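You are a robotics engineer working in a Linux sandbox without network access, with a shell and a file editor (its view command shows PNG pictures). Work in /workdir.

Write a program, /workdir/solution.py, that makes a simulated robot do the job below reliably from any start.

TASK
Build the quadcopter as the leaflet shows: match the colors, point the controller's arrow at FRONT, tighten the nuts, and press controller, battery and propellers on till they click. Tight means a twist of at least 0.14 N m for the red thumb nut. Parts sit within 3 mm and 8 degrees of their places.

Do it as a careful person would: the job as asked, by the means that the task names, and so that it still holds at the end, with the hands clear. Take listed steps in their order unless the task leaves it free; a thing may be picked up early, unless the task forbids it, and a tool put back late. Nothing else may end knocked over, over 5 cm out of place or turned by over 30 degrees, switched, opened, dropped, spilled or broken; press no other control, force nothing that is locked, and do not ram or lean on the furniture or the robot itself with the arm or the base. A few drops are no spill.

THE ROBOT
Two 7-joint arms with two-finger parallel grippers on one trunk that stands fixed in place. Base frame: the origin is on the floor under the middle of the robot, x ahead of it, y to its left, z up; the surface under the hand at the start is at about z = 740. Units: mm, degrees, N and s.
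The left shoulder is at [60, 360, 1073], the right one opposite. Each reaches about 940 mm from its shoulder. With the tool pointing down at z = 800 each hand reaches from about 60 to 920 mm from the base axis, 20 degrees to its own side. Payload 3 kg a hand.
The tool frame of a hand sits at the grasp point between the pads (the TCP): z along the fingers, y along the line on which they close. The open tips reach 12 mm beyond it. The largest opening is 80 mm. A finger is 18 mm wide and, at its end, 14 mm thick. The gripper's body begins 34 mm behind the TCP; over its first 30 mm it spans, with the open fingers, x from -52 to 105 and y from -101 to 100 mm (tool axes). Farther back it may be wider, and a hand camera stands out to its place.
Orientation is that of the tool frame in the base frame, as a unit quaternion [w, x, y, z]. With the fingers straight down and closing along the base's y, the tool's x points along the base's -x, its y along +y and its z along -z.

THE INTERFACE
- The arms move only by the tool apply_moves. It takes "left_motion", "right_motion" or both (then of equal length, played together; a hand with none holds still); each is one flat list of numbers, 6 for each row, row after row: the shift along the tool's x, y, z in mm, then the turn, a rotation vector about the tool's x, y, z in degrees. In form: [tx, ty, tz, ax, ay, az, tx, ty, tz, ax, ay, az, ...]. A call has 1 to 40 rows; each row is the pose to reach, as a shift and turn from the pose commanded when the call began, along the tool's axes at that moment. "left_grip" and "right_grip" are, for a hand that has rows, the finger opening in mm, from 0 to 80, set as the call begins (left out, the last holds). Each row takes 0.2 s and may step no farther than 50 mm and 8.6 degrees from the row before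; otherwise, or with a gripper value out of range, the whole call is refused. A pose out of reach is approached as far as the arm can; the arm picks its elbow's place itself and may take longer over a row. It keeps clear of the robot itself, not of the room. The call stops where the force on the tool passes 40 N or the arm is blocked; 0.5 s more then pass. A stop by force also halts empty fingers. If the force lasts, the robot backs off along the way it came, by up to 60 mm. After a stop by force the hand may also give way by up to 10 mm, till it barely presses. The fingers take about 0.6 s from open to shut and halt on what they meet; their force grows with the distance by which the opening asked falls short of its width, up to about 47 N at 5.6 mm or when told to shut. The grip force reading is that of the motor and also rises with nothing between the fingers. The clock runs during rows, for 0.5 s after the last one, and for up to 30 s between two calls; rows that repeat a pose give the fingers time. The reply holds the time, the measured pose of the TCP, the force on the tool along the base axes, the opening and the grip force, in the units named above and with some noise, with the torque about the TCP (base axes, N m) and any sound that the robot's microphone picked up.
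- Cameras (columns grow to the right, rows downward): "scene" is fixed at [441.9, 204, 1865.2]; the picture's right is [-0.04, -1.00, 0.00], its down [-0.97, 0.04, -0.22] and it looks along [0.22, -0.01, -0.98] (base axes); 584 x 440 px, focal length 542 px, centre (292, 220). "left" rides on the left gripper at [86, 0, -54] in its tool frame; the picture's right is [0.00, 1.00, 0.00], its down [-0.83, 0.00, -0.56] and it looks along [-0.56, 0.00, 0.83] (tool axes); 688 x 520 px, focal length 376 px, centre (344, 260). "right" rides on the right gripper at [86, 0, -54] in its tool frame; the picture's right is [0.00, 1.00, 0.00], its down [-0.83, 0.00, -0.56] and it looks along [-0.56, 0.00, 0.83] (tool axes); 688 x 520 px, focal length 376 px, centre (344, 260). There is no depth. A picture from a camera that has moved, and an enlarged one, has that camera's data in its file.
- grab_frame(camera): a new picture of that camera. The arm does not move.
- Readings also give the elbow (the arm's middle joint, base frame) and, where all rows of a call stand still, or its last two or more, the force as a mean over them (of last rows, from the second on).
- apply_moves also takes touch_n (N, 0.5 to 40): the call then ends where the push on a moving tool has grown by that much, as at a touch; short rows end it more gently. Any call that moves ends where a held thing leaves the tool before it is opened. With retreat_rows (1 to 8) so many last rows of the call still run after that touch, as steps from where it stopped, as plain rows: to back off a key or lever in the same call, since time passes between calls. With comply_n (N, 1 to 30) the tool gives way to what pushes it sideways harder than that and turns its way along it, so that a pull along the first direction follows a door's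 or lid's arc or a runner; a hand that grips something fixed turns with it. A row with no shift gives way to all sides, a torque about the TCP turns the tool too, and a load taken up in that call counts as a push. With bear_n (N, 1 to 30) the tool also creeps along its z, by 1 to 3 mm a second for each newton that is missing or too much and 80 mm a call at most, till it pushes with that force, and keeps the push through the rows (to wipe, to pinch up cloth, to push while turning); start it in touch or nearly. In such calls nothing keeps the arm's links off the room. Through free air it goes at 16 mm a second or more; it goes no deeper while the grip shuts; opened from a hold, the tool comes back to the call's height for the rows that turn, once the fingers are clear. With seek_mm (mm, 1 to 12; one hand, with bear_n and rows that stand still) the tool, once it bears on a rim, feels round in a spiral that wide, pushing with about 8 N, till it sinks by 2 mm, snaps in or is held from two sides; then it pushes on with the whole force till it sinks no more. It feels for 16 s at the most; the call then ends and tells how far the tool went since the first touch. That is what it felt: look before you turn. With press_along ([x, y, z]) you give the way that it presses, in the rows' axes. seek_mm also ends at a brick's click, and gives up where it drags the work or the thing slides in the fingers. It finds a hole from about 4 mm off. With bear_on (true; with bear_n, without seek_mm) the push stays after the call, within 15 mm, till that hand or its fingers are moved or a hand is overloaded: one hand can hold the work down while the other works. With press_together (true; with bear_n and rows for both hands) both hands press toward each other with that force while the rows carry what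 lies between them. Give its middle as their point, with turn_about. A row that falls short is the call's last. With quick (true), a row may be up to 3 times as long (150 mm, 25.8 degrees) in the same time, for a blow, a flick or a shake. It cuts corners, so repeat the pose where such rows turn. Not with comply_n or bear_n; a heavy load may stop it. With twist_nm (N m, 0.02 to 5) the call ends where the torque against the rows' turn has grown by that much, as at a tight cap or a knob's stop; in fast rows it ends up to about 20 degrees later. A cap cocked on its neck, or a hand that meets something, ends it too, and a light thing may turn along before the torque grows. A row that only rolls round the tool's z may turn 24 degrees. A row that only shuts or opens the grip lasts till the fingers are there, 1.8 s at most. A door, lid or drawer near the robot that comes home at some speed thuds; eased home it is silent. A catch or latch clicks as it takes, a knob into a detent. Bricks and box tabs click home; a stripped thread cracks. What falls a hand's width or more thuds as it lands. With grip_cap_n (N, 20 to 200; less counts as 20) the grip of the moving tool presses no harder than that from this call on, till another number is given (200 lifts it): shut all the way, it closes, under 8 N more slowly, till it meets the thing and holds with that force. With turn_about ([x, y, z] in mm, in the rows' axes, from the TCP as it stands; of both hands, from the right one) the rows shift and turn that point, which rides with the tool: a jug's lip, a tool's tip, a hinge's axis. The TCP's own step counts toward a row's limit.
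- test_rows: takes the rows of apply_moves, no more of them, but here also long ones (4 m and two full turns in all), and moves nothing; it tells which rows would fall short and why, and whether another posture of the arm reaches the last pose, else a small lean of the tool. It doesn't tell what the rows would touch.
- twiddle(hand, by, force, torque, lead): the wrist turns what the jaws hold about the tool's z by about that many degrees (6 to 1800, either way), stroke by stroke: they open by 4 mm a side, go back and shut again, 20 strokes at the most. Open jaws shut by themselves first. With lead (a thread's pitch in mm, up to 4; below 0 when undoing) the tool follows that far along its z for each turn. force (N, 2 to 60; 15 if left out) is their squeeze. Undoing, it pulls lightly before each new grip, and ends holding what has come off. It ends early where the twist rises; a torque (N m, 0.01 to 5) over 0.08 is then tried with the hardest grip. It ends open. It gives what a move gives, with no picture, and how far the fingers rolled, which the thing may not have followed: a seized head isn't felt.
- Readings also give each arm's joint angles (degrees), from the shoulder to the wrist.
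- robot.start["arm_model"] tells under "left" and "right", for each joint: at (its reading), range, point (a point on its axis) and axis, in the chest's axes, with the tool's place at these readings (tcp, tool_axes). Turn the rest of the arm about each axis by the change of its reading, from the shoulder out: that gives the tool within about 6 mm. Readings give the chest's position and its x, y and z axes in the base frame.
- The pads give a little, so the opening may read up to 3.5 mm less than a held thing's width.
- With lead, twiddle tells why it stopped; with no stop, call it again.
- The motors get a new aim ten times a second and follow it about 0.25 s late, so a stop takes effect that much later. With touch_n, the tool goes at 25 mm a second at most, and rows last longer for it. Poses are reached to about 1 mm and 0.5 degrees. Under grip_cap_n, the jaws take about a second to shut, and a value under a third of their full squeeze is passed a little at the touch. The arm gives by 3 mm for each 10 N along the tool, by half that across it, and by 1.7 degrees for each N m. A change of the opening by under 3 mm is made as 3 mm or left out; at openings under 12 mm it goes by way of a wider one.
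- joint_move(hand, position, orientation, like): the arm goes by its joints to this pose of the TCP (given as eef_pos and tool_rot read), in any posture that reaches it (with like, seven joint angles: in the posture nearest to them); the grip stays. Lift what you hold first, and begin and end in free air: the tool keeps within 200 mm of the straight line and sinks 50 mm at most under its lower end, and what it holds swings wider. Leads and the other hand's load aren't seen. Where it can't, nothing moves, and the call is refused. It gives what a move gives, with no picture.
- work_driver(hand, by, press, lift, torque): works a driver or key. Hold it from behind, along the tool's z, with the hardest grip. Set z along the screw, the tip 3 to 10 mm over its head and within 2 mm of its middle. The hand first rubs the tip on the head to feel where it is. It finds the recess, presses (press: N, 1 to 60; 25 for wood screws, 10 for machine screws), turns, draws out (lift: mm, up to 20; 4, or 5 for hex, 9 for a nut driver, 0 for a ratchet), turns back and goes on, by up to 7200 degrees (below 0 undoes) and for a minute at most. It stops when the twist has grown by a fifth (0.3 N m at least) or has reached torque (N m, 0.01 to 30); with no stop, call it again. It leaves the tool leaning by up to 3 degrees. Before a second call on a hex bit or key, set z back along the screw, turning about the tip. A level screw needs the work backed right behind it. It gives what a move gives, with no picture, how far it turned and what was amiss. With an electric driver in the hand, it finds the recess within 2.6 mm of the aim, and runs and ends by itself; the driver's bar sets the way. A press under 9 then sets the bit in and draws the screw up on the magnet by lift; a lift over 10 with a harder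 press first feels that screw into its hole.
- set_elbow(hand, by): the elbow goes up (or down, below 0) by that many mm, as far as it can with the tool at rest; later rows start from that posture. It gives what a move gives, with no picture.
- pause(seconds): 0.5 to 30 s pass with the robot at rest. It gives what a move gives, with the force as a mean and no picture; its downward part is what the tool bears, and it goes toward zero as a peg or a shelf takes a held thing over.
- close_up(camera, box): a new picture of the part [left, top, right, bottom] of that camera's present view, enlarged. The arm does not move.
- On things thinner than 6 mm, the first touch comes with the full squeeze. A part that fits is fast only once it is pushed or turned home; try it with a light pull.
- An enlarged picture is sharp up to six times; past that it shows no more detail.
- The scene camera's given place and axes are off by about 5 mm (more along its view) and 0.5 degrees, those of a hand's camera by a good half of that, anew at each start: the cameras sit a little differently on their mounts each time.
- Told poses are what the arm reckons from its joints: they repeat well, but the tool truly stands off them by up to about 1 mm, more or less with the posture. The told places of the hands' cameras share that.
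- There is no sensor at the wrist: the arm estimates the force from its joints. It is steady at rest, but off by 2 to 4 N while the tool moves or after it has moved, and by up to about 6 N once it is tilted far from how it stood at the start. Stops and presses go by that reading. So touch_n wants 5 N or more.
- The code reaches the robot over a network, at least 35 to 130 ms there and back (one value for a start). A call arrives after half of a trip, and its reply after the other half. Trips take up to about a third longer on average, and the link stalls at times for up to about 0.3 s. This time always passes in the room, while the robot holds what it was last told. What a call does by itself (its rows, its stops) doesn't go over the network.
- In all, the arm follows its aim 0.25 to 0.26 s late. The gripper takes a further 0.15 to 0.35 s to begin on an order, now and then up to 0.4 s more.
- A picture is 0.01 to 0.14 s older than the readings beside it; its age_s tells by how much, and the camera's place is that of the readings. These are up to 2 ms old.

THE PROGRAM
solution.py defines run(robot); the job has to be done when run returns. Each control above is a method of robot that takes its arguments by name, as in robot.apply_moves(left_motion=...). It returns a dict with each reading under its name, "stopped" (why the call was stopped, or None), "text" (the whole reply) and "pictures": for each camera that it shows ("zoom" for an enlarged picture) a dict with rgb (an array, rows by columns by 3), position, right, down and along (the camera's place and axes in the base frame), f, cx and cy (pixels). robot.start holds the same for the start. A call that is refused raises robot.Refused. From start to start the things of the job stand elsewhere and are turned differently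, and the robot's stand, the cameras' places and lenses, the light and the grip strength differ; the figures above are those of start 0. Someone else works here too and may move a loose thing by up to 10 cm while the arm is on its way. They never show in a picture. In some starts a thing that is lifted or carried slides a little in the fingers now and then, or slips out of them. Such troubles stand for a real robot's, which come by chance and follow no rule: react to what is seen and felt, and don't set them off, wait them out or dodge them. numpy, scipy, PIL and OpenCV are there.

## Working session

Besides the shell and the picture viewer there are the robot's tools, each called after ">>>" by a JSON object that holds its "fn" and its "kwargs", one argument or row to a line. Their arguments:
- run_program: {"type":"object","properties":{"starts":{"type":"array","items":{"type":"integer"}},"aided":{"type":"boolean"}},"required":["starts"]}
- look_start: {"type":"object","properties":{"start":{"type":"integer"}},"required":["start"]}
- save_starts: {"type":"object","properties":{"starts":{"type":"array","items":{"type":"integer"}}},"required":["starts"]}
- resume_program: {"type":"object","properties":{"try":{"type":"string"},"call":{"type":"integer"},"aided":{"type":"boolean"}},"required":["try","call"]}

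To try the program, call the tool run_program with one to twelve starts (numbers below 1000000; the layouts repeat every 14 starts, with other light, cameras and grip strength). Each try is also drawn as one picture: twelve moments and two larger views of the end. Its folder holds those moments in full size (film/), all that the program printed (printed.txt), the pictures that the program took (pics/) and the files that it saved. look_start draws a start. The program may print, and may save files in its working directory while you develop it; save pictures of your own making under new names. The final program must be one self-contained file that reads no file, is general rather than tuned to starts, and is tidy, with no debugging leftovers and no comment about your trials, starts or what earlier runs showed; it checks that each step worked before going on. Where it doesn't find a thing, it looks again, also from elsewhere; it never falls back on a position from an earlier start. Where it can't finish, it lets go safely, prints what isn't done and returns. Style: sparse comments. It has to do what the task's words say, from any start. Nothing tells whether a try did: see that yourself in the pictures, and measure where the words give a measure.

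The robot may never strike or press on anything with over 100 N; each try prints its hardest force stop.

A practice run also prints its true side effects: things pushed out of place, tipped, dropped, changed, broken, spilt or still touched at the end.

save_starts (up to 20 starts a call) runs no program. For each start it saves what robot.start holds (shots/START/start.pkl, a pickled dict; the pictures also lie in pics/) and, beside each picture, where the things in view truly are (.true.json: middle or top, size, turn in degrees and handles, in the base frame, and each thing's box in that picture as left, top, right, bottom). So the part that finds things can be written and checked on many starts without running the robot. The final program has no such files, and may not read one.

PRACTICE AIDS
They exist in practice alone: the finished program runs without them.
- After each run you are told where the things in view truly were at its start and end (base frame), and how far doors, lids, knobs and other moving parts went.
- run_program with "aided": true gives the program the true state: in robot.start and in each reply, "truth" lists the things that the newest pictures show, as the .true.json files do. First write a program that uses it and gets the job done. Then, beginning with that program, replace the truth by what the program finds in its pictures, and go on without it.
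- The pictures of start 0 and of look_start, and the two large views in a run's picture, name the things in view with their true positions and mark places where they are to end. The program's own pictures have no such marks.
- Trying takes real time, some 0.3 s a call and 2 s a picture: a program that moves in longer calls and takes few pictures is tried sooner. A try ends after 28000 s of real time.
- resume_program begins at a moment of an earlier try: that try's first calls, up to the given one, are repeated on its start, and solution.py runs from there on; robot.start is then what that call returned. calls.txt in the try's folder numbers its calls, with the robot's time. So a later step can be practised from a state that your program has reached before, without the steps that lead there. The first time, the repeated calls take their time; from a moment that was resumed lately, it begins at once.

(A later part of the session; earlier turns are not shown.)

```bash
cd /workdir && cat src/d_vision.py
```

```text
def ramp(v, zero, one):
    return np.clip((v - zero) / (one - zero), 0, 1)


def likeness(rgb, colour):
    """How well pixels, balanced so that the table is a grey of 150, match a colour; 0 to 1."""
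    r, g, b = np.moveaxis(np.log(np.maximum(rgb, 0) + 10), -1, 0)
    light = rgb.max(-1)
    if colour == ORANGE:
        return ramp(r - g, 0.42, 0.6) * ramp(g - b, 0.25, 0.45) * ramp(r - b, 0.85, 1.15) * ramp(r - g, 1.55, 1.3)
    if colour == BLUE:
        return ramp(b - g, 0.18, 0.35) * ramp(b - r, 0.4, 0.65)
    if colour == RED:
        return ramp(r - g, 0.95, 1.25) * ramp(g - b, 0.5, 0.3)
    if colour == YELLOW:
        return ramp(g - b, 0.65, 0.9) * ramp(r - g, 0.55, 0.42) * ramp(r - g, -0.15, 0)
    if colour == GREEN:
        return ramp(g - r, 0.3, 0.55) * ramp(g - b, 0.18, 0.35)
    if colour == WOOD:
        return ramp(r - g, 0.1, 0.16) * ramp(r - g, 0.56, 0.46) * ramp(g - b, 0.16, 0.26) * ramp(g - b, 0.9, 0.7)
    chroma = np.maximum(np.maximum(r, g), b) - np.minimum(np.minimum(r, g), b)
    if colour == TABLE:
        return ramp(chroma, 0.11, 0.07) * ramp(light, 70, 90) * ramp(light, 190, 175)
    pale = ramp(chroma, 0.6, 0.35)
    return pale * {WHITE: ramp(light, 140, 165), BLACK: ramp(light, 125, 85)}.get(colour, 1)


class Body:
    def __init__(self, shape, T, kind=None):
        self.shape, self.T, self.kind = shape, T, kind
        self.quality, self.examined = 0.0, False

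    @property
    def middle(self):
        return apply(self.T, self.shape.middle)

    @property
    def cloud(self):
        return apply(self.T, self.shape.cloud)


class View:
    """A picture with its camera's pose T (axes right, down, along) and what blocks its sight."""

    def __init__(self, picture, T, tint, blockers=()):
        rgb = picture["rgb"].astype(np.float32)
        rgb = (rgb + 0.0075 * np.maximum(rgb - 170, 0) ** 2) * np.float32(tint)  # undoes the squeezed highlights
        few = rgb[::4, ::4].reshape(-1, 3)
        grey = few[(np.ptp(np.log(few + 10), axis=1) < 0.06) & (few[:, 1] > 0.75 * few.mean()), 1]
        self.rgb = rgb * np.float32(150 / (np.median(grey) if len(grey) > 0.1 * len(few) else 1.2 * few.mean()))
        self.T, self.f, self.blockers = T, picture["f"], list(blockers)
        self.centre = np.array([picture["cx"], picture["cy"]]) - 0.5
        self.size = np.array(self.rgb.shape[1::-1])
        self.maps = {}

    @property
    def eye(self):
        return self.T[:3, 3]

    def project(self, P):
        c = (np.asarray(P, float) - self.eye) @ self.T[:3, :3]
        return c[..., :2] / np.maximum(c[..., 2:], 1) * self.f + self.centre

    def rays(self, uv):
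        xy = (np.asarray(uv, float) - self.centre) / self.f
        return unit(np.concatenate([xy, np.ones_like(xy[..., :1])], -1)) @ self.T[:3, :3].T

    def ground(self, uv, z):
        d = self.rays(uv)
        return self.eye + d * (z - self.eye[2]) / np.minimum(d[..., 2:], -1e-3)

    def inside(self, uv, margin=0):
        return ((uv >= margin) & (uv <= self.size - 1 - margin)).all(-1)

    def square(self, mm):
        """A kernel about that wide on the table."""
        far = (self.eye[2] - 750) / max(-self.T[2, 2], 0.3)
        return np.ones((2 * int(mm / 2 * self.f / far + 0.5) + 1,) * 2, np.uint8)

    def map(self, colour):
        """Likeness of each pixel to a colour. Metal mirrors its surroundings: any colourless oddity counts for it."""
        if colour not in self.maps and colour == METAL:
            grey = np.clip(self.rgb[..., 1], 0, 255).astype(np.uint8)
            contrast = cv2.absdiff(grey, cv2.medianBlur(grey, min(len(self.square(34)), 199)))
            odd = np.maximum(1 - self.map(TABLE), ramp(contrast.astype(np.float32), 22, 38))
            self.maps[METAL] = cv2.morphologyEx(odd * self.map(GREY) * (1 - self.map(WOOD)), cv2.MORPH_CLOSE, self.square(3))
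        elif colour not in self.maps:
            self.maps[colour] = likeness(cv2.GaussianBlur(self.rgb, (0, 0), 0.7), colour)
        return self.maps[colour]

    def blocked(self):
        return self.cover(self.blockers, 2)

    def cover(self, solids, grow=0):
        """The pixels that (shape, pose) pairs cover."""
        mask = np.zeros(self.rgb.shape[:2], np.uint8)
        for shape, T in solids:
            for corners in shape.points:
                P = apply(T, corners)
                if ((P - self.eye) @ self.T[:3, 2]).min() > 10:
                    cv2.fillConvexPoly(mask, cv2.convexHull(np.rint(self.project(P)).astype(np.int32)), 1)
        return cv2.dilate(mask, np.ones((2 * grow + 1,) * 2, np.uint8)) > 0

    def pick(self, image, P):
        """The image's values where points show, and 0 outside it."""
        uv = self.project(P)
        i = np.clip(np.rint(uv), 0, self.size - 1).astype(int)
        return image[i[..., 1], i[..., 0]] * self.inside(uv)

    def sample(self, uv):
        rows = uv.reshape(len(uv), -1, 2).astype(np.float32)
        found = cv2.remap(self.rgb, rows, None, cv2.INTER_LINEAR, borderMode=cv2.BORDER_REPLICATE)
        return found.reshape(uv.shape[:-1] + (3,))


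class Contour:
    """The visible edge points of a body in a view, each with the evidence for an edge along its normal."""

    def __init__(self, body, view, scene, reach):
        self.body, self.view = body, view
        P, tangent = body.shape.edges(apply(inverse(body.T), view.eye))
        P, tangent = apply(body.T, P), tangent @ body.T[:3, :3].T
        uv = view.project(P)
        along = view.project(P + 0.1 * tangent) - uv
        span = np.linalg.norm(P - view.eye, axis=1)
        self.scale = view.f / np.median(span)
        i = np.flatnonzero(view.inside(uv, 4) & (np.linalg.norm(along, axis=1) > 0.025 * self.scale))
        solids = [(b.shape, b.T) for b in scene] + view.blockers
        i = i[cast(view.eye, unit(P[i] - view.eye), solids)[0] > span[i] - 0.6]
        along = unit(along[i])
        normal = np.c_[along[:, 1], -along[:, 0]]
        gap = max(2.0, 0.45 * self.scale)
        sides = cast(view.eye, view.rays(np.r_[uv[i] - gap * normal, uv[i] + gap * normal]), solids)[1].reshape(2, -1)
        keep = (sides != ROBOT).all(0)
        self.index, self.normal, along, sides = i[keep], normal[keep], along[keep], sides[:, keep]
        self.P, self.uv = P[self.index], uv[self.index]
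        self.count = len(self.P)
        if not self.count:
            return
        half = int(np.clip(reach * self.scale, 3, 70))
        self.offsets = np.arange(-half, half + 1.0)
        steps = np.arange(-half - 4, half + 5)[None, :, None, None]
        spread = np.array([-1, 0, 1])[None, None, :, None] * max(1.0, 0.4 * self.scale)
        profile = view.sample(self.uv[:, None, None] + steps * self.normal[:, None, None]
                              + spread * along[:, None, None]).mean(2)
        self.slope = np.linalg.norm(ndimage.gaussian_filter1d(profile, 1.0, axis=1, order=1), axis=2)[:, 4:-4]
        self.score = self.slope / (self.slope + 5)
        same = sides[0] == sides[1]
        for colour in range(ORANGE, GREY):
            for side in (0, 1):
                k = np.flatnonzero(sides[side] == colour)
                if len(k):
                    like = likeness(profile[k], colour)
                    near, far = (like[:, 1:-7], like[:, 7:-1])[::1 - 2 * side]
                    vague = same[k] | (colour >= WHITE) & np.isin(sides[1 - side, k], (NONE, GREY, METAL, HOLE))
                    self.score[k] *= 0.2 + 0.8 * near * np.where(vague[:, None], 1, 1 - far)
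        self.weight = np.where(same, 0.25, 1.0)

    def jacobian(self, frame):
        """Pixels along each normal for each mm and degree of a twist in frame."""
        R = self.view.T[:3, :3]
        c = (self.P - self.view.eye) @ R
        pull = np.c_[self.normal, -(self.normal * c[:, :2]).sum(1) / c[:, 2]] * self.view.f / c[:, 2:] @ R.T
        axes = frame[:3, :3]
        return np.c_[pull @ axes, np.radians(np.cross(self.P - frame[:3, 3], pull)) @ axes]

    def match(self, expected, width):
        """Offset and strength of the best edge near the expected offsets."""
        g = self.slope
        peak = np.zeros_like(g, bool)
        peak[:, 1:-1] = (g[:, 1:-1] >= g[:, :-2]) & (g[:, 1:-1] > g[:, 2:])
        near = np.exp(-0.5 * ((self.offsets - expected[:, None]) / width) ** 2)
        k = np.clip((self.score * peak * near).argmax(1), 1, g.shape[1] - 2)
        i = np.arange(self.count)
        a, b, c = g[i, k - 1], g[i, k], g[i, k + 1]
        fine = np.clip(0.5 * (a - c) / np.minimum(a - 2 * b + c, -1e-6), -0.5, 0.5)
        return self.offsets[k] + fine, self.score[i, k] * peak[i, k]


class Freedom:
    """One unknown twist with its prior spread, shared by (body or view, frame) pairs."""

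    def __init__(self, sigma, members):
        self.sigma, self.members, self.total = np.maximum(sigma, 1e-3), members, np.zeros(6)

    def move(self, d):
        self.total += d
        for thing, frame in self.members:
            thing.T = frame @ twist(d) @ inverse(frame) @ thing.T

    def jacobian(self, contour):
        J = np.zeros((contour.count, 6))
        for thing, frame in self.members:
            if thing is contour.body or thing is contour.view:
                J += contour.jacobian(frame) * (1 if thing is contour.body else -1)
        return J


def search(contours, jacobians, sigma, start, rng):
    """The twist under which the most edge evidence lines up, by shrinking random search."""
    tables = [ndimage.maximum_filter1d(c.score, 2 * int(0.3 * c.scale + 0.5) + 1, axis=1) * c.weight[:, None]
              for c in contours]
    best = np.zeros((1, len(sigma)))
    for spread in (1.0, 0.5, 0.25, 0.12, 0.06):
        D = np.r_[best, best[rng.integers(len(best), size=700)] + rng.normal(size=(700, len(sigma))) * sigma * spread]
        total = np.zeros(len(D))
        for c, J, table in zip(contours, jacobians, tables):
            i = np.arange(0, c.count, 1 + c.count // 400)
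            k = np.clip(np.rint(D @ J[i].T - c.offsets[0]), 0, table.shape[1] - 1).astype(int)
            blurred = ndimage.gaussian_filter1d(table[i], max(0.3, spread * c.scale), axis=1)
            blurred[:, [0, -1]] = 0
            total += blurred[np.arange(len(i)), k].sum(1) * c.count / len(i)
        total *= 1 - 0.004 * (((D + start) / sigma) ** 2).sum(1)
        best = D[np.argsort(-total)[:12]]
    return best[0]


def fit(bodies, views, freedoms, others=(), reach=4.0):
    """Moves the freedoms till the bodies' edges lie on the pictures' edges; gives the contours with their agreement."""
    rng = np.random.default_rng(0)
    sigma = np.concatenate([f.sigma for f in freedoms])
    scene = list(bodies) + list(others)
    for span in [r for r in (reach, reach / 2.5) if r > 2] + [1.5, 1.0]:
        contours = [c for c in (Contour(b, v, scene, span) for b in bodies for v in views) if c.count]
        if not contours:
            break
        jacobians = [np.hstack([f.jacobian(c) for f in freedoms]) for c in contours]
        start = np.concatenate([f.total for f in freedoms])
        d = np.zeros(len(sigma))
        if span > 2:
            d = search(contours, jacobians, sigma * span / reach, start * span / reach, rng)
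        for _ in range(5):
            H, rhs = np.diag(sigma ** -2.0), -(start + d) / sigma ** 2
            for c, J in zip(contours, jacobians):
                noise = max(0.6, 0.15 * c.scale)
                offset, strength = c.match(J @ d, noise * (3 + span))
                c.error = offset - J @ d
                c.trust = c.weight * strength / (1 + (c.error / (noise * (0.5 + span / 2))) ** 2) ** 2
                c.agree = ramp(strength, 0.12, 0.35) * (np.abs(c.error) < 2.2 * noise)
                w = c.trust / (2 * noise) ** 2
                H += J.T @ (J * w[:, None])
                rhs += J.T @ (c.error * w)
            d += np.linalg.solve(H, rhs)
        for freedom, part in zip(freedoms, d.reshape(-1, 6)):
            freedom.move(part)
    return contours


def agreement(contours, body=None, view=None):
    """The share of the edge points that the pictures confirm."""
    chosen = [c for c in contours if body in (None, c.body) and view in (None, c.view)]
    return sum(c.agree @ c.weight for c in chosen) / (sum(c.weight.sum() for c in chosen) + 3)
```

```bash
cd /workdir && cat src/e_detect.py
```

```text
def find_mount(views, width):
    """The camera's pose in the tool frame, from views of its own fingers."""
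    for view in views:
        view.T, view.blockers = NOMINAL_MOUNT, []
    fingers = Body(finger_lines(width), np.eye(4))
    freedom = Freedom([3, 3, 6, 0.25, 0.25, 0.25], [(view, NOMINAL_MOUNT) for view in views])
    for reach in (12, 3):
        contours = fit([fingers], views, [freedom], reach=reach)
    return views[0].T, agreement(contours)


def find_tint(views):
    """Gains that turn the commonest pale colour, the table's, into grey."""
    rgb = np.concatenate([cv2.blur(view.rgb, (3, 3))[::3, ::3].reshape(-1, 3) for view in views])
    rgb = rgb[rgb.min(1) > 60]
    chroma = np.log(rgb[:, 1:2] / rgb)
    middle = np.zeros(3)
    for radius in (0.3, 0.2, 0.1, 0.06, 0.04):
        middle = np.median(chroma[np.abs(chroma - middle).max(1) < radius], axis=0)
    return np.exp(middle)


def loosen(body, shift, lean, yaw=None, rise=None):
    """The freedom of a body about its middle, in base axes."""
    return Freedom([shift, shift, shift if rise is None else rise, lean, lean, lean if yaw is None else yaw],
                   [(body, pose(body.middle))])


def nearest(views, P, count=3):
    """Views from different places that show a point largest."""
    shown = [v for v in views if v.pick(~v.blocked, P)]
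    shown.sort(key=lambda v: np.linalg.norm(P - v.eye) ** 2 / v.f * (3 - 2 * v.inside(v.project(P), 40)))
    return [v for i, v in enumerate(shown) if all(np.linalg.norm(v.eye - w.eye) > 10 for w in shown[:i])][:count]


class Finder:
    """Finds parts as patches of their colours in several views, leaving out what is known already."""

    def __init__(self, views, table, known):
        self.views, self.table, self.known = views, table, []
        self.taken = {view: view.blocked.copy() for view in views}
        self.rng = np.random.default_rng(0)
        for body in known:
            self.accept(body)

    def accept(self, body):
        self.known.append(body)
        for view in self.views:
            self.taken[view] |= view.cover([(body.shape, body.T)], 2)

    def seeds(self, kind):
        """Views with the pixels of patches that may be such a part, the nearest first."""
        area = np.sum(kind.shape.skin[2] == kind.colour) * 10
        least, most = {DECK: (1000, 20000), SPACER: (40, 800)}.get(kind, (0.04 * area, 1.5 * area))
        seeds = []
        for view in self.views:
            mask = (view.map(kind.colour) > 0.5) & ~self.taken[view]
            if kind.colour == METAL:
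                mask = cv2.morphologyEx(mask.astype(np.uint8), cv2.MORPH_OPEN, view.square(4.5))
            labels, _ = ndimage.label(mask)
            for i, box in enumerate(ndimage.find_objects(labels)):
                uv = np.argwhere(labels[box] == i + 1)[:, ::-1] + [box[1].start, box[0].start]
                P = view.ground(uv.mean(0), self.table.z + 15)
                far = np.linalg.norm(P - view.eye) / view.f
                compact = np.ptp(uv, axis=0).max() * far < 2 * np.ptp(kind.shape.corners, axis=0).max()
                if least < len(uv) * far ** 2 < most and compact and self.table.depth(P) > (0 if kind is SPACER else -40):
                    seeds.append((far * (2 - view.inside(uv, 3).all()), view, uv, P))
        return [seed[1:] for seed in sorted(seeds, key=lambda seed: seed[0])]

    def gain(self, view, colour):
        like = view.map(colour) if colour == METAL else cv2.dilate(view.map(colour), view.square(1.5))
        return cv2.GaussianBlur(np.where(self.taken[view], -0.05, like - 0.4).astype(np.float32), (0, 0), 1)

    def scorer(self, skin, views):
        """A function that tells how much of the right colours poses cover."""
        P, normal, colour = (a[:220] for a in skin)
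        colour = np.where(np.isin(colour, (BLACK, GREY, HOLE)), METAL, colour)
        colours, layer = np.unique(colour, return_inverse=True)
        gains = [np.array([self.gain(view, c) for c in colours]) for view in views]

        def score(R, t):
            points, normals, total = P @ R.transpose(0, 2, 1) + t[:, None], normal @ R.transpose(0, 2, 1), 0
            for view, gain in zip(views, gains):
                uv = view.project(points)
                i = np.clip(np.rint(uv), 0, view.size - 1).astype(int)
                facing = np.maximum((normals * unit(view.eye - t)[:, None]).sum(-1), 0)
                total += (gain[layer, i[..., 1], i[..., 0]] * facing * view.inside(uv)).mean(1) / len(views)
            low = points[..., 2].min(1) - self.table.z
            return total - 0.003 * np.maximum(-2 - low, 0) - 0.0003 * np.maximum(low - 12, 0)
        return score

    def guesses(self, kind, view, uv, views):
        """The best poses of different attitudes for a patch."""
        rng, score, n = self.rng, self.scorer(kind.shape.skin, views), 1500
        rest = rng.integers(len(kind.rests), size=n)
        R = Rotation.from_rotvec(rng.uniform(0, 2 * np.pi, (n, 1)) * Z).as_matrix() @ np.array(kind.rests)[rest]
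        P, _, colour = kind.shape.skin
        P = P[(colour == kind.colour) | (kind.colour == METAL)]
        anchor = np.where(rng.random((n, 1)) < 0.5, P[rng.integers(len(P), size=n)], P.mean(0))
        pixel = np.where(np.all(anchor == P.mean(0), 1)[:, None], uv.mean(0), uv[rng.integers(len(uv), size=n)])
        anchor = np.einsum("nij,nj->ni", R, anchor)
        z = self.table.z + rng.choice([0, 8, 24], n, p=[0.45, 0.45, 0.1]) - (R[:, 2] @ kind.shape.corners.T).min(1)
        t = view.ground(pixel, (z + anchor[:, 2])[:, None]) - anchor
        first, found = score(R, t), []
        stride = min(5, np.ptp(kind.shape.corners, axis=0).max() / 6)
        for _ in range(8):
            k = first.argmax()
            group = np.flatnonzero(alike(kind, R, R[k]) & ((rest == 0) == (rest[k] == 0)) & (first > -1))
            if not len(group):
                break
            top = group[np.argsort(-first[group])[:8]]
            first[group] = -1
            Rk, tk, lean = R[top], t[top], np.radians(kind.wobble) * (rest[k] > 0)
            for spread in (1, 0.8, 0.6, 0.4, 0.3, 0.2):
                i = rng.integers(len(Rk), size=100)
                spin = Rotation.from_rotvec(rng.normal(size=(100, 3)) * spread * [lean, lean, 0.15]).as_matrix()
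                arm = Rk[i] @ P.mean(0)
                shift = rng.normal(size=(100, 3)) * spread * stride + arm - np.einsum("nij,nj->ni", spin, arm)
                Rk, tk = np.r_[Rk, spin @ Rk[i]], np.r_[tk, tk[i] + shift]
                value = score(Rk, tk)
                top = np.argsort(-value)[:8]
                Rk, tk = Rk[top], tk[top]
            found.append((value.max(), pose(tk[0], Rk[0])))
        best = max(value for value, _ in found)
        return [T for value, T in found if value > max(0.015, 0.6 * best)]

    def near(self, body):
        return [b for b in self.known if np.linalg.norm(b.middle - body.middle) < 130]

    def find(self, kind, count):
        found, doubtful, tried = [], [], []
        for view, uv, P in self.seeds(kind) if count else []:
            if self.taken[view][uv[:, 1], uv[:, 0]].mean() > 0.5 or sum(n for Q, n in tried if np.linalg.norm(P - Q) < 25) > 1:
                continue
            views = nearest(self.views, P)
            bodies = [Body(kind.shape, T, kind) for T in (self.guesses(kind, view, uv, views) if views else [])]
            if bodies:
                best = max(bodies, key=lambda b: refine(b, views, self.near(b), self.table))
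                best = best_turn(best, views, self.near(best), self.table)
                note('   ', kind.name, best.middle.round(), [(round(tilt(b.T)), round(float(b.quality), 2)) for b in bodies + [best]])
                if best.quality > SURE[kind is SPACER]:
                    found.append(best)
                    self.accept(best)
                else:
                    doubtful.append(best)
                    tried.append((P, 1 + (best.quality < 0.15)))
            if len(found) == count:
                break
        for body in sorted(doubtful, key=lambda b: -b.quality):
            apart = not any(b.shape.encloses(apply(inverse(b.T), body.cloud[::4]), 1).mean() > 0.15 for b in self.near(body))
            if len(found) < count and body.quality > LIKELY[kind is SPACER] and apart:
                found.append(body)
                self.accept(body)
        return found

    def follow(self, bodies):
        """The shift and turn on the table that brings a group of bodies onto their colours."""
        centre = pose(bodies[0].T[:3, 3])
        skins = [(apply(inverse(centre) @ b.T, b.shape.skin[0]), b.shape.skin[1] @ b.T[:3, :3].T, b.shape.skin[2]) for b in bodies]
        P, normal, colour = map(np.concatenate, zip(*skins))
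        chance = np.where(colour < WHITE, 1, 0.2) * (normal[:, 2] > -0.5)
        i = self.rng.choice(len(P), 220, p=chance / chance.sum())
        score, best = self.scorer((P[i], normal[i], colour[i]), self.views), np.zeros((1, 3))
        for spread, n in [(1, 5000), (0.3, 1000), (0.1, 500), (0.04, 300), (0.02, 300)]:
            D = np.r_[best, best[self.rng.integers(len(best), size=n)] + spread * self.rng.uniform(-1, 1, (n, 3)) * [120, 120, 45]]
            R = Rotation.from_rotvec(np.radians(D[:, 2:]) * Z).as_matrix()
            best = D[np.argsort(-score(R, centre[:3, 3] + D * [1, 1, 0]))[:10]]
        return centre @ flat(*best[0, :2], 0, best[0, 2]) @ inverse(centre)


def alike(kind, R, R0):
    """Whether orientations are much the same for this kind of part."""
    up, ahead = R[:, :, 2] @ R0[:, 2], R[:, :, 0] @ R0[:, 0]
    up, ahead = np.abs(up) if kind is SPACER else up, np.abs(ahead) if kind.period == 180 else ahead
    return (up > 0.85) & ((ahead > 0.85) | (kind.period < 90))


def best_turn(body, views, others, table):
    """Square parts look much alike after quarter turns: the turn that fits best."""
    choices = [(body.shape, a) for a in {CONTROLLER: (90, 180, 270), DECK: (90,), PLATE: (180,)}.get(body.kind, ())]
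    if body.kind is PLATE:
        mirrored = plate_shape(*body.shape.patches[::-1])
        choices += [(mirrored, 90), (mirrored, 270)]
    twins = [Body(shape, body.T @ flat(yaw=a), body.kind) for shape, a in choices]
    for twin in twins:
        refine(twin, views, others, table, 3)
    return max([body] + twins, key=lambda b: b.quality + 0.2 * colour_match(b, views, others, [WHITE]))


SURE, LIKELY = (0.62, 0.72), (0.42, 0.55)


def refine(body, views, others, table, reach=6.0):
    """Fits a loose part as it rests on the table or a board, and rates the fit."""
    upright, resting = tilt(body.T) < 0.5, False
    places = [view.T for view in views]
    for share in (1, 0.35):
        shift, lean = share * reach / 2, share * reach * 1.3
        if share < 1:
            gap = table.gap(body)
            sight = unit(np.mean([view.eye for view in views], axis=0) - body.middle)
            resting = abs(gap) < 5 + 5 * upright
            body.T = shifted(body.T, -gap * resting * sight / max(sight[2], 0.5))
        freedoms = [loosen(body, shift, 0.05 if upright else lean * body.kind.wobble / 6, lean, 0.4 if resting else shift)]
        freedoms += [Freedom([0.5, 0.5, 0, 0, 0, 0], [(view, view.T)]) for view in views[1:] if share < 1]
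        contours = fit([body], views, freedoms, others, max(reach * share, 2.1))
    match = colour_match(body, views, others, [METAL] if body.kind is SPACER else range(ORANGE, BLACK))
    for view, T in zip(views, places):
        view.T = T
    body.quality = agreement(contours) * np.sqrt(match) + 0.05 * upright - 0.05 * (not resting)
    return body.quality


def colour_match(body, views, others, colours):
    """The share of a body's visible coloured surface that shows its colour."""
    P, normal, colour = (a[np.isin(body.shape.skin[2], colours)][:400] for a in body.shape.skin)
    P, normal = apply(body.T, P), normal @ body.T[:3, :3].T
    scene, match, total = [(b.shape, b.T) for b in [body] + others], 1e-6, 1e-6
    for view in views:
        rays, span = unit(P - view.eye), np.linalg.norm(P - view.eye, axis=1)
        seen = view.inside(view.project(P)) & (cast(view.eye, rays, scene + view.blockers)[0] > span - 0.5)
        weight = seen * np.maximum(-(rays * normal).sum(1), 0)
        for c in set(colour[seen]):
            match += view.pick(view.map(c), P) @ (weight * (colour == c))
            total += weight[colour == c].sum()
    return match / total


class Table:
    """The table's outline, the boards on it and the heights of whatever else stands there."""

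    CELL, ORIGIN, CELLS = 3.0, np.array([400.0, -840.0]), (260, 600)

    def __init__(self, views, z):
        self.z = z
        self.xy = (self.ORIGIN + self.CELL * grid(*map(np.arange, self.CELLS))).reshape(*self.CELLS, 2)
        bare, wood = self.votes(views, TABLE, 0) > 0.4, self.votes(views, WOOD, 8) > 0.5
        labels, _ = ndimage.label(ndimage.binary_opening(bare, np.ones((5, 5))))
        sizes = np.bincount(labels.ravel())
        hull = cv2.convexHull(np.argwhere((labels > 0) & (sizes[labels] > 4000))[:, ::-1].astype(np.int32))
        top = cv2.fillConvexPoly(np.zeros(self.CELLS, np.uint8), hull, 1) > 0
        self.inset = (ndimage.distance_transform_edt(top) - ndimage.distance_transform_edt(~top)) * self.CELL
        self.boards = []
        labels, _ = ndimage.label(ndimage.binary_closing(ndimage.binary_opening(wood & top, np.ones((3, 3))), np.ones((9, 9))))
        for i in np.flatnonzero(np.bincount(labels.ravel())[1:] > 3000) + 1:
            centre, _, yaw = cv2.minAreaRect(self.xy[labels == i].astype(np.float32))
            self.boards.append(self.board(views, flat(*centre, z, wrap(yaw, 90))))
        self.heights = np.full(self.CELLS, z)

    def votes(self, views, colour, height):
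        P = np.dstack([self.xy, np.full(self.CELLS, self.z + height)])
        seen = sum(v.pick(~v.blocked, P) * 1.0 for v in views)
        return sum(v.pick(v.map(colour) * ~v.blocked, P) for v in views) / np.maximum(seen, 1)

    @staticmethod
    def board(views, T):
        board = Body(board_shape(True), T)
        views = nearest(views, T[:3, 3])
        for reach in (8, 3):
            contours = fit([board], views, [loosen(board, reach / 2, 0.1, reach / 4, 0.5)], reach=reach)
        rail = np.concatenate([c.agree[c.P[:, 2] > T[2, 3] + 28] for c in contours])
        board.shape = board_shape(rail.mean() > 0.65)
        return board

    def calibrate(self, views):
        """Finds the table's height and the cameras' small turns on their mounts from the boards' edges."""
        hands = {view.hand: Freedom([0.3] * 6, [(v, v.tool) for v in views if v.hand is view.hand]) for view in views}
        level = Freedom([0, 0, 3, 0, 0, 0], [(board, np.eye(4)) for board in self.boards])
        for reach in (5, 2) * bool(self.boards):
            fit(self.boards, views, [level, *hands.values()] + [loosen(b, 2, 0.02, 0.5, 0.1) for b in self.boards], reach=reach)
            self.z = np.mean([board.T[2, 3] for board in self.boards])
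        for hand, freedom in hands.items():
            hand.mount = twist(freedom.total) @ hand.mount

    def chart(self, views, parts):
        """Whatever is neither table, board nor part counts as a steep hill, as far as no view looks past it."""
        known = [(body.shape, body.T) for body in parts + self.boards]
        P = np.dstack([self.xy, np.full(self.CELLS, self.z)])
        plain = [(np.ptp(np.log(cv2.GaussianBlur(v.rgb, (0, 0), 2) + 10), axis=2) < 0.055) & ~v.blocked for v in views]
        untold = [~(view.cover(known, 6) | view.blocked) for view in views]
        seen = sum(view.pick(mask, P) * 1.0 for view, mask in zip(views, untold))
        bare = sum(view.pick(mask & grey, P) * 1.0 for view, mask, grey in zip(views, untold, plain))
        hidden = ~np.any([view.inside(view.project(P)) for view in views], axis=0) & (self.xy[..., 0] > 900)
        odd = ndimage.binary_opening((self.inset > 6) & (bare < 0.4 * seen) | hidden, np.ones((4, 4)))
        odd = ndimage.binary_closing(np.pad(odd, 9, "edge"), np.ones((9, 9)))[9:-9, 9:-9]
        hill = np.minimum(3 * self.CELL * ndimage.distance_transform_edt(odd), 260)
        for height in range(250, 0, -10):
            clear = sum(view.pick(grey, P[odd] + height * Z) * 1 for view, grey in zip(views, plain)) > 1
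            hill[odd] = np.where(clear, np.minimum(hill[odd], height), hill[odd])
        self.heights = self.z + ndimage.grey_closing(hill, 5)

    def floor(self, P, grow=0.0):
        """The height of the table or the board under points."""
        height = np.full(P.shape[:-1], self.z)
        for board in self.boards:
            height[np.abs(apply(inverse(board.T), P)[..., :2]).max(-1) < 129.4 + grow] = self.z + 8
        return height

    def gap(self, body):
        """How far a body floats over the table and the boards."""
        P = body.cloud
        return min((P[:, 2] - self.floor(P, -2)).min(), (P[:, 2] - self.floor(P, 2)).min(), key=abs)

    def cell(self, P):
        i = np.clip(np.rint((P[..., :2] - self.ORIGIN) / self.CELL), 0, np.subtract(self.CELLS, 1)).astype(int)
        return i[..., 0], i[..., 1]

    def depth(self, P):
        """How far points lie inside the table's outline."""
        return self.inset[self.cell(P)]
```

```bash
cd /workdir && cat src/f_robot.py src/g_plan.py
```

```text
DOWN = np.diag([-1.0, 1, -1])


class Trouble(Exception):
    pass


def across(v, axis):
    return unit(v - (v * axis).sum(-1, keepdims=True) * axis)


def between(a, b):
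    return np.degrees(np.arccos(np.clip((a * b).sum(-1), -1, 1)))


def rising(T):
    """The steepest way up along which a tool's pads slide without touching what is between them."""
    return across(Z, T[:3, 1])


def leaning(R):
    """Splits a tool's orientation into the lean of its fingers, as a rotation vector, and a yaw."""
    lean = unit(np.cross(-Z, R[:, 2])) * np.radians(between(-Z, R[:, 2]))
    return lean, heading(Rotation.from_rotvec(-lean).apply(-R[:, 0]))


def sweep(A, B, long_way=False, step=45.0):
    """Poses from A to B, each within a row's limits of the one before."""
    (lean0, yaw0), (lean1, yaw1) = leaning(A[:3, :3]), leaning(B[:3, :3])
    spin = wrap(yaw1 - yaw0)
    spin -= 360 * np.sign(spin) * long_way
    n = int(max(distance(A, B) / step, (abs(spin) + np.degrees(np.linalg.norm(lean1 - lean0))) / (step / 5.7))) + 1
    s = np.arange(1, n + 1)[:, None] / n
    T = np.tile(np.eye(4), (n, 1, 1))
    T[:, :3, 3] = A[:3, 3] + s * (B[:3, 3] - A[:3, 3])
    T[:, :3, :3] = (Rotation.from_rotvec(lean0 + s * (lean1 - lean0))
                    * Rotation.from_rotvec(np.radians(yaw0 + s * spin) * Z)).as_matrix() @ DOWN
    return T


class Hand:
    def __init__(self, name, robot):
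        start = robot.start
        self.name, self.robot, self.side = name, robot, 1 if name == "left" else -1
        self.shoulder = np.add(start["chest position"], start["arm_model"][name]["point"][0])
        self.lens = start["pictures"][name]
        self.mount, self.tint = NOMINAL_MOUNT, np.ones(3)
        self.other, self.load, self.hold, self.plan, self.heard = None, None, None, None, ""
        self.reply = start
        self.read(start)

    def read(self, reply):
        w, *xyz = reply[self.name + "_tool_rot"]
        self.T = pose(reply[self.name + "_eef_pos"], Rotation.from_quat([*xyz, w]).as_matrix())
        self.width, self.force = reply[self.name + "_width"], np.array(reply[self.name + "_force"])
        if self.load:
            self.load.T = self.T @ self.hold

    def call(self, control, **arguments):
        try:
            self.reply = getattr(self.robot, control)(**arguments)
        except self.robot.Refused as refusal:
            raise Trouble(f"{control} was refused: {refusal}") from refusal
        self.read(self.reply)
        self.other.read(self.reply)
        self.heard += str(self.reply.get("heard", ""))
        note('SAID', self.reply)
        return self.reply

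    @property
    def clicked(self):
        return "snap" in self.heard or "click" in self.heard

    def margin(self, T):
        """How far tool poses lie within the arm's reach with the elbow up, in mm or degrees; below 0 is outside."""
        z, flange = T[..., :3, 2], T[..., :3, 3] - 207 * T[..., :3, 2] - self.shoulder
        out = across(flange - 300 * Z, z)
        for _ in range(4):
            wrist = flange - 88 * out
            span = np.linalg.norm(wrist, axis=-1, keepdims=True)
            line = wrist / span
            below = across(-Z, line)
            dip = np.arccos(np.clip((span ** 2 + 392.8 ** 2 - 326.6 ** 2) / (2 * span * 392.8), -1, 1)) + np.radians(12.1)
            forearm = line * np.cos(dip) + below * np.sin(dip)
            out = across(forearm, z)
        roll = between(unit(np.cross(forearm, z)), np.cross(line, below))
        x = T[..., :3, 0]
        spin = self.side * np.degrees(np.arctan2((np.cross(out, x) * z).sum(-1), -(out * x).sum(-1)))
        return np.min([703 - span[..., 0], span[..., 0] - 260, between(forearm, z) - 12, 125 - roll,
                       152 - np.abs(wrap(spin + 45))], axis=0)

    def route(self, start, goals, step=45.0):
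        """Poses through the goals, each leg turning the way that the wrist allows."""
        legs = []
        for goal in goals:
            short, long = sweep(start, goal, False, step), sweep(start, goal, True, step)
            stuck = self.margin(short).min() < -9 and self.margin(long).min() > self.margin(short).min() + 2
            legs.append(long if stuck else short)
            start = goal
        return np.concatenate(legs)

    def rows(self, poses):
        back = inverse(self.T)
        return {self.name + "_motion": [float(v) for T in poses for v in untwist(back @ T)]}

    def play(self, poses, grip=None, **options):
        if grip is not None:
            options[self.name + "_grip"] = float(np.clip(grip, 0, 80))
        return self.call("apply_moves", **self.rows(poses), **options)["stopped"]

    def follow(self, poses, grip=None):
        """Moves through free air."""
        poses = list(poses) + [poses[-1]]
        goal = poses[-1]
        while poses:
            n = next((i for i, T in enumerate(poses[:40]) if angle(self.T, T) > 170), 40)
            stopped = self.play(poses[:n], grip)
            if stopped:
                raise Trouble(f"the {self.name} hand was stopped: {stopped}")
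            poses, grip = poses[n:], None
        if distance(self.T, goal) > 4 or angle(self.T, goal) > 2.5:
            raise Trouble(f"the {self.name} hand fell short")

    def move(self, *goals, grip=None, step=45.0):
        self.follow(self.route(self.T, goals, step), grip)

    def feel(self, goal, way, enough, force=7.0, gently=8.0):
        """Goes along that way to the goal, or till the tool touches something twice; gives the length that is left."""
        left = (goal - self.T)[:3, 3] @ way
        for _ in range(5):
            marks = np.r_[np.arange(0, np.clip(left - 1, 1, gently), 1.6), np.arange(gently, left - 2, 5)][::-1]
            stopped = self.play([shifted(goal, -s * way) for s in marks], touch_n=force)
            before, left = left, (goal - self.T)[:3, 3] @ way
            if not stopped or left < enough or left > before - 0.7:
                break
        return left

    def back_off(self, way):
        """Draws back from a touch, after which the arm's aim may lie deeper than the tool."""
        goal = shifted(self.T, way)
        self.play(sweep(self.T, goal, step=12))
        if distance(self.T, goal) > 5:
            self.move(goal, step=12)

    def press(self, force, rows=8):
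        """Pushes straight down."""
        self.play([self.T] * rows, bear_n=force, press_along=[float(v) for v in -self.T[2, :3]])

    def shove(self):
        """Pushes straight down till the robot's own force limit ends it."""
        self.play([shifted(self.T, -s * Z) for s in np.arange(2.5, 30, 2.5)])

    def roll(self, start, degrees, grip=None):
        """Sets the fingers, then rolls about the tool's z from the start."""
        steps = np.linspace(0, degrees, int(abs(degrees) / 23.9) + 2)
        stopped = self.play([self.T] + [start @ flat(yaw=a) for a in steps], grip)
        if stopped:
            raise Trouble(f"the {self.name} hand was stopped: {stopped}")

    def twist(self, steps=8):
        """The mean torque against short rolls of 8 degrees."""
        readings = []
        for _ in range(steps):
            self.play([self.T @ flat(yaw=8)])
            readings.append(-self.T[:3, 2] @ self.reply[self.name + "_wrist_torque"])
        note('   twist', np.round(readings, 2))
        return np.mean(readings[1:])

    def grip(self, width):
        self.play([self.T], width)

    def rest(self, seconds=0.5):
        self.call("pause", seconds=seconds)

    def look(self, target=None, span=0):
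        """A view from the hand's camera; with a target, enlarged to about span mm from top to bottom."""
        size, share = np.array(self.lens["rgb"].shape[1::-1]), 1.0
        if target is not None:
            c = apply(inverse(self.T @ self.mount), target)
            share = max(span * self.lens["f"] / c[2] / size[1], 1 / 6)
        if share > 0.85:
            return self.view(self.robot.grab_frame(camera=self.name)["pictures"][self.name])
        half = size * share / 2
        middle = np.clip(c[:2] / c[2] * self.lens["f"] + [self.lens["cx"], self.lens["cy"]], half, size - half)
        return self.enlarge(np.r_[middle - half, middle + half])

    def enlarge(self, box):
        return self.view(self.robot.close_up(camera=self.name, box=[int(v) for v in box])["pictures"]["zoom"])

    def view(self, picture, taken=None):
        """Makes a view of a picture that was taken here, or with the same poses as another view."""
        tool = taken.tool if taken else self.T
        blockers = taken.blockers if taken else [(gripper_shape(round(hand.width)), hand.T) for hand in (self, self.other)]
        view = View(picture, tool @ self.mount, self.tint, blockers)
        view.hand, view.tool, view.picture = self, tool, picture
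        return view

    def viewpoints(self, eye, target):
        """Tool poses that put the camera at eye, looking at target, for all turns about the line of sight."""
        along = unit(np.subtract(target, eye))
        right = across(Y + 0.01 * X + 0.02 * Z, along)
        R = np.c_[right, np.cross(along, right), along]
        return np.array([pose(eye, R @ turn(Z, a)) @ inverse(self.mount) for a in range(0, 360, 15)])
SLACK = 5.0


class Relief:
    """The height of the table and of all that stands on it, widened by several margins."""

    def __init__(self, table, bodies):
        self.table = table
        ground = np.kron(table.heights, np.ones((2, 2))).astype(np.float32)
        self.last = np.subtract(ground.shape, 1)
        drawn = np.zeros_like(ground)
        solids = [apply(body.T, corners) for body in bodies + table.boards for corners in body.shape.points]
        for P in sorted(solids, key=lambda P: P[:, 2].max()):
            cv2.fillConvexPoly(drawn, cv2.convexHull(self.cell(P)[:, ::-1].copy()), P[:, 2].max())
        disc = functools.partial(cv2.getStructuringElement, cv2.MORPH_ELLIPSE)
        self.maps = {mm: cv2.dilate(np.maximum(ground, drawn), disc((2 * int(mm / 1.5) + 1,) * 2)) for mm in (2, 5, 9)}

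    def cell(self, P):
        return np.clip((P[..., :2] - Table.ORIGIN) * (2 / Table.CELL) + 0.5, 0, self.last).astype(np.int32)

    def gaps(self, poses, points, *margins):
        """For each margin and pose, the least height of the points over the relief."""
        P = points @ poses[:, :3, :3].transpose(0, 2, 1) + poses[:, None, :3, 3]
        i = self.cell(P) @ np.int32([self.last[1] + 1, 1])
        return [(P[..., 2] - self.maps[margin].ravel()[i]).min(1) for margin in margins]

    def bears(self, shape, T):
        """Whether a part can rest there, on one level and apart from other things."""
        P = apply(T, shape.cloud[::3])
        low = P[P[:, 2] < P[:, 2].min() + 4]
        level = np.abs(self.table.floor(low, -5) - P[:, 2].min()).max() < 3 and self.table.depth(low).min() > 12
        return level and self.gaps(T[None], shape.cloud[::3], 9)[0][0] > -1.5

    def spots(self, count):
        """Free, level places within easy reach."""
        P = np.dstack([self.table.xy, self.maps[2][::2, ::2]])
        free = (np.abs(P[..., 2] - self.table.floor(P, -3)) < 1.5) & (self.table.inset > 0)
        room = ndimage.distance_transform_edt(free) * Table.CELL
        far = np.hypot(P[..., 0] - 60, np.abs(P[..., 1]) - 360)
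        merit = np.minimum(room, 80) - 0.4 * np.maximum(far - 690, 0) - 100 * (room < 22)
        for _ in range(count):
            best = P[np.unravel_index(merit.argmax(), merit.shape)]
            merit[np.linalg.norm(P - best, axis=2) < 75] = -np.inf
            yield best


def box_points(boxes, step):
    found = []
    for box in boxes:
        ends = np.reshape(box, (3, 2))
        P = grid(*(np.linspace(a, b, int(np.ceil((b - a) / step)) + 1) for a, b in ends))
        found.append(P[(P[..., None] == ends).any((1, 2))])
    return np.concatenate(found)


def jaw_boxes(width, slack=SLACK):
    """The space that the fingers sweep as they close on that width."""
    shut, wide = gripper_boxes(width)[:6], gripper_boxes(width + 2 * slack)[:6]
    return np.where(np.arange(6) % 2, np.maximum(shut, wide), np.minimum(shut, wide))


@functools.lru_cache(maxsize=None)
def jaw_points(width):
    return box_points(jaw_boxes(width), 7)


PALM_POINTS = np.r_[box_points(gripper_boxes(0)[6:-1], 17), box_points([gripper_boxes(0)[-1], (-60, 60, -60, 60, -290, -170)], 40)]


class Handling:
    """The ways to hold a kind of part, as tool poses in its frame, and to set it down.

    A pinch is a point, the closing axis, the width, the point's best depth between the pads, a cost and whether it
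    serves for mounting. Stands are attitudes in which the part rests; from a lean it falls into the first of them.
    """

    def __init__(self, kind, pinches, stands=((0, 0),), leans=(), twins=(np.eye(4),)):
        self.kind, self.pinches, self.leans, self.twins = kind, pinches, leans, np.array(twins)
        self.stands = [turn(Y, pitch) @ turn(X, roll) for roll, pitch in stands]

    def grips(self):
        found = []
        for point, axis, width, best, cost, final in self.pinches:
            boxes = np.r_[jaw_boxes(width + 1), gripper_boxes(width)[6:] + [-3, 3] * 3] + [-0.7, 0.7, 0, 0, 0, 0.7]
            first = across(0.001 * Y - Z, axis)
            for y, a, depth in itertools.product((axis, -axis), np.arange(0, 360, 7.5), {best - 3, best, min(best + 3, 10), 11}):
                z = turn(axis, a) @ first
                G = pose(point - depth * z, np.c_[np.cross(y, z), y, z])
                P = apply(inverse(G), self.kind.shape.cloud)[:, None]
                if not ((P > boxes[:, ::2]) & (P < boxes[:, 1::2])).all(2).any():
                    found.append((G, width, cost + 0.15 * abs(depth - best) + 0.5 * max(depth - 9, 0), final))
        return [np.array(column) for column in zip(*found)]

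    def rate(self, poses, hands, relief, mounting=False):
        """For each hand and grip, the least cost of holding the part in one of these poses, and that pose."""
        G, width, _, final = self.grips
        poses = np.array(poses)
        down, level = -poses[:, 2, :3] @ G[:, :3, 2].T, np.abs(poses[:, 2, :3] @ G[:, :3, 1].T)
        p, g = np.nonzero((down > (0.8 if mounting else 0.2)) & (level < 0.4) & (final | (not mounting)))
        T = poses[p] @ G[g]
        reach = np.array([np.minimum(hand.margin(T), hand.margin(T + 50 * np.outer(np.r_[Z, 0], [0, 0, 0, 1])))
                          for hand in hands])
        cost = np.where(reach > 0, 0.06 * np.maximum(15 - reach, 0), np.inf)
        cost += np.maximum(-40 - np.outer([hand.side for hand in hands], T[:, 1, 3]), 0) / 150
        cost += (between(T[:, :3, 2], -Z) / (14 if mounting else 45)) ** 2
        cost += 1.2 * mounting * (self.kind in ARMS.values()) * (G[g, 0, 0] > 0)  # the motor would block the camera
        for w in set(width):
            i = np.flatnonzero((width[g] == w) & np.isfinite(cost).any(0))
            tight, loose = relief.gaps(T[i], jaw_points(w), 2, 5)
            cost[:, i] += np.where(tight < 0.9, np.inf, 0.5 * np.maximum(2 - tight, 0) + 0.8 * (loose < 0.9))
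            i = i[tight >= 0.9]
            tight, loose = relief.gaps(T[i], PALM_POINTS, 5, 9)
            cost[:, i] += np.where(tight < 3, np.inf, 0.1 * np.clip(12 - loose, 0, 12))
        table = np.full((len(hands), len(G), len(poses)), np.inf)
        table[:, g, p] = cost
        return table.min(2), poses[table.argmin(2)]

    def alike(self, T):
        return list(T @ self.twins)

    def stops(self, hands, relief):
        """Places to set the part down on the way, rated for putting it there and for taking it again."""
        shape, found = self.kind.shape, []

        def resting(R, spot, above):
            return pose(np.r_[(spot - R @ shape.middle)[:2], spot[2] + above - (shape.corners @ R[2]).min()], R)

        for spot, (k, stand), yaw in itertools.product(relief.spots(7), enumerate(self.stands), range(0, 360, 30)):
            R = turn(Z, yaw) @ stand
            spun = len(self.twins) > 4 and k == 0
            if (yaw == 0 or not spun) and relief.bears(shape, resting(R, spot, 0)):
                take = put = self.rate(self.alike(resting(R, spot, 0)), hands, relief)
                for lean in self.leans * (k == 0):
                    tipped = [resting(R @ S[:3, :3] @ turn(axis, lean), spot, 1)
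                              for S in self.twins if S[2, 2] > 0 for axis in (X, Y, -X, -Y)]
                    cost, T = self.rate(tipped, hands, relief)
                    cost += 0.5 + lean / max(self.leans)
                    put = np.minimum(cost, put[0]), np.where((cost < put[0])[..., None, None], T, put[1])
                found.append((put[0] + 1.0 * (k > 0), put[1], take[0]))
        return [np.array(column) for column in zip(*found)]


SPINS = [flat(yaw=a) for a in range(0, 360, 15)]
HALVES = [np.eye(4), flat(yaw=180)]
ARM_PINCHES = ([((x, 0, 28), Y, 17.8, 4, cost, x > -50) for x, cost in [(-42, 0), (-30, 0.4), (-58, 0.6), (-78, 1.5)]]
               + [((x, 0, 28), Z, 7.8, 6, cost, False) for x, cost in [(-30, 0.2), (-45, 0.5), (-65, 1.2)]]
               + [((0, 0, 43), turn(Z, a) @ X, 27.6, 5, 0.3, False) for a in range(0, 180, 30)]
               + [((0, 0, 46), X, 27.6, 5, 0.9, False)])
HANDLING = {handling.kind: handling for handling in [
    Handling(PLATE, [((0, 0, 29), axis, 15.8, 9, 0, True) for axis in (X, Y)]),
    *(Handling(kind, ARM_PINCHES, [(0, -14.4), (97, -4), (-97, -4)]) for kind in ARMS.values()),
    Handling(CONTROLLER, [((0, 0, 7.5), axis, 39.4, 7, 0, True) for axis in (X, Y)] + [((0, 0, 6), Z, 11.8, 3, 0, False)],
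             [(0, 0), (90, 0), (0, 90)], [25]),
    Handling(SPACER, [((0, 0, 15), Y, 12.9, 7, 0, True), ((0, 0, 10), Y, 12.9, 7, 0.4, True)], [(0, 0), (90, 0)], [9],
             SPINS + [S @ pose((0, 0, 19.9), turn(X, 180)) for S in SPINS]),
    Handling(DECK, [((0, 0, 8), Y, 40.6, 9, 0, True)], twins=HALVES),
    Handling(NUT, [((0, 0, 15), Y, 21.5, 8, 0, True)], [(0, 0), (75, 0)], [15], SPINS),
    Handling(BATTERY, [((0, 0, 17), Y, 33.6, 6, 0, True), ((0, 0, 11.5), X, 69.5, 6, 1, False),
                       ((0, 0, 11.5), Z, 22.9, 3, 0, False)], [(0, 0), (90, 0)], [25], HALVES),
    *(Handling(kind, [((0, 0, 8), Y, 13.7, 7, 0, True), ((0, 0, 16.2), X, 13.7, 7, 1, False), ((0, 0, 8.5), Z, 16.8, 7, 1, False)],
               [(0, 0), (90, 0)], [15, 30], HALVES) for kind in PROPELLERS.values())]}


class Plan:
    """One carry: the hand takes the part, lying at start, by the grip and brings it to goal."""

    def __init__(self, part, start, hand, grip, width, goal, final, cost):
        self.part, self.start, self.hand, self.grip, self.width = part, start, hand, grip, width
        self.goal, self.final, self.cost = goal, final, cost


def plan_carry(part, seats, hands, relief, shunned=(), staged=True):
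    """The first carry of the best way to bring a part to one of the seats; the relief leaves the part out."""
    handling = HANDLING[part.kind]
    G, width, effort, _ = handling.grips
    take, start = handling.rate(handling.alike(part.T), hands, relief)
    for tried in shunned:
        if tried.part.kind is part.kind and distance(tried.start, part.T) < 15:
            apart = np.linalg.norm((start[0] @ G - tried.start @ tried.grip)[:, :3] * [20, 20, 20, 1], axis=(1, 2))
            take[hands.index(tried.hand)] += 2.0 * (apart < 14)
    direct, seat = handling.rate([T for S in seats for T in handling.alike(S) if T[2, 2] > 0], hands, relief, True)
    onward, goal = direct, seat
    stops = handling.stops(hands, relief) if staged and np.isfinite(take).any() else []
    for _ in range(3 * bool(stops)):
        put, place, again = stops
        via = put + (again + effort + onward).min((1, 2))[:, None, None] + 3
        onward = np.minimum(direct, via.min(0))
        chosen = np.take_along_axis(place, via.argmin(0)[None, ..., None, None], 0)[0]
        goal = np.where((onward < direct)[..., None, None], chosen, seat)
    total = take + effort + onward
    h, g = np.unravel_index(total.argmin(), total.shape)
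    return Plan(part, start[h, g], hands[h], G[g], width[g], goal[h, g], onward[h, g] == direct[h, g], total[h, g])


def building_sites(plate, hands, relief, bare):
    """Poses for the plate with their costs: room for the arms all round, in reach of both hands.

    The relief holds all the other parts; bare leaves out the arms, which will be gone.
    """
    table, sites = relief.table, []
    arms = np.concatenate([apply(arm_seat(a), ARMS[BLUE].shape.corners[::3]) for a in CORNERS])
    motors = np.array([arm_seat(a)[:3, 3] for a in CORNERS])
    places = [plate.T] + [flat(x, y, table.z, a) for x, y, a in grid(np.arange(600, 800, 10), np.arange(-160, 161, 16), range(0, 90, 15))]
    places = np.array(places)
    feet = motors @ places[:, :3, :3].transpose(0, 2, 1) + places[:, None, :3, 3]
    far = np.array([np.linalg.norm((feet - hand.shoulder)[..., :2], axis=2) for hand in hands])
    cost = ((np.maximum(far - 770, 0) / 60) ** 2).sum((0, 2)) + (np.maximum(far.min(0) - 790, 0) / 10).sum(1)
    cost += np.maximum(30 - table.depth(feet).min(1), 0) / 8
    clear = np.minimum(bare.gaps(places, arms, 9)[0], relief.gaps(places, plate.shape.cloud[::9], 9)[0]) > -2
    roomy = bare.gaps(places, arms * [1.15, 1.15, 1], 9)[0] > -2
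    cost += 1.0 * ~roomy + 0.7 * (relief.gaps(places, arms, 9)[0] < -2) + np.where(clear & (table.depth(feet).min(1) > 14), 0, np.inf)
    return places, cost


def arm_seat(corner):
    return flat(*around(MOTOR, corner), 0, corner)


def spinning(hand, seat):
    """The pose over a nut's seat from which the hand can roll farthest, and how far."""
    poses = np.array([pose(seat[:3, 3] + 23 * Z, turn(Z, -a) @ DOWN) for a in range(0, 360, 6)])
    free = np.tile(hand.margin(poses) > 2, 2)
    runs = [np.append(free[i:i + 48], False).argmin() for i in range(len(poses))]
    return poses[np.argmax(runs)], 6 * (max(runs) - 1)


def plan_brace(seats, arms, hands, reliefs):
    """A grip on a motor that leaves the other hand free to spin over nuts, and which of the seats these are."""
    best = np.inf, None, None
    ranges = [np.array([spinning(hand.other, seat)[1] for seat in seats]) for hand in hands]
    for arm, relief in zip(arms, reliefs):
        handling = HANDLING[arm.kind]
        G, width, effort, _ = handling.grips
        cost = handling.rate([arm.T], hands, relief)[0] + effort
        for h, g in np.argwhere(np.isfinite(cost) & (width > 25)):
            P = apply(arm.T @ G[g], PALM_POINTS) - np.array(seats)[:, None, :3, 3]
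            room = (np.linalg.norm(P[..., :2], axis=2) - np.where(P[..., 2] > 45, 107, 60)).min(1)
            free = (room > 12) & (ranges[h] > 120)
            if free.any():
                crossing = max(-hands[h].side * (P[free, :, 1].mean() - 60 * hands[h].side), 0) / 40
                total = cost[h, g] + crossing + max(45 - room[free].min(), 0) / 8 - 1.5 * free.sum() - ranges[h][free].min() / 100
                best = min(best, (total, Plan(arm, arm.T, hands[h], G[g], width[g], arm.T, False, total), free), key=lambda b: b[0])
    return best[1:]
```

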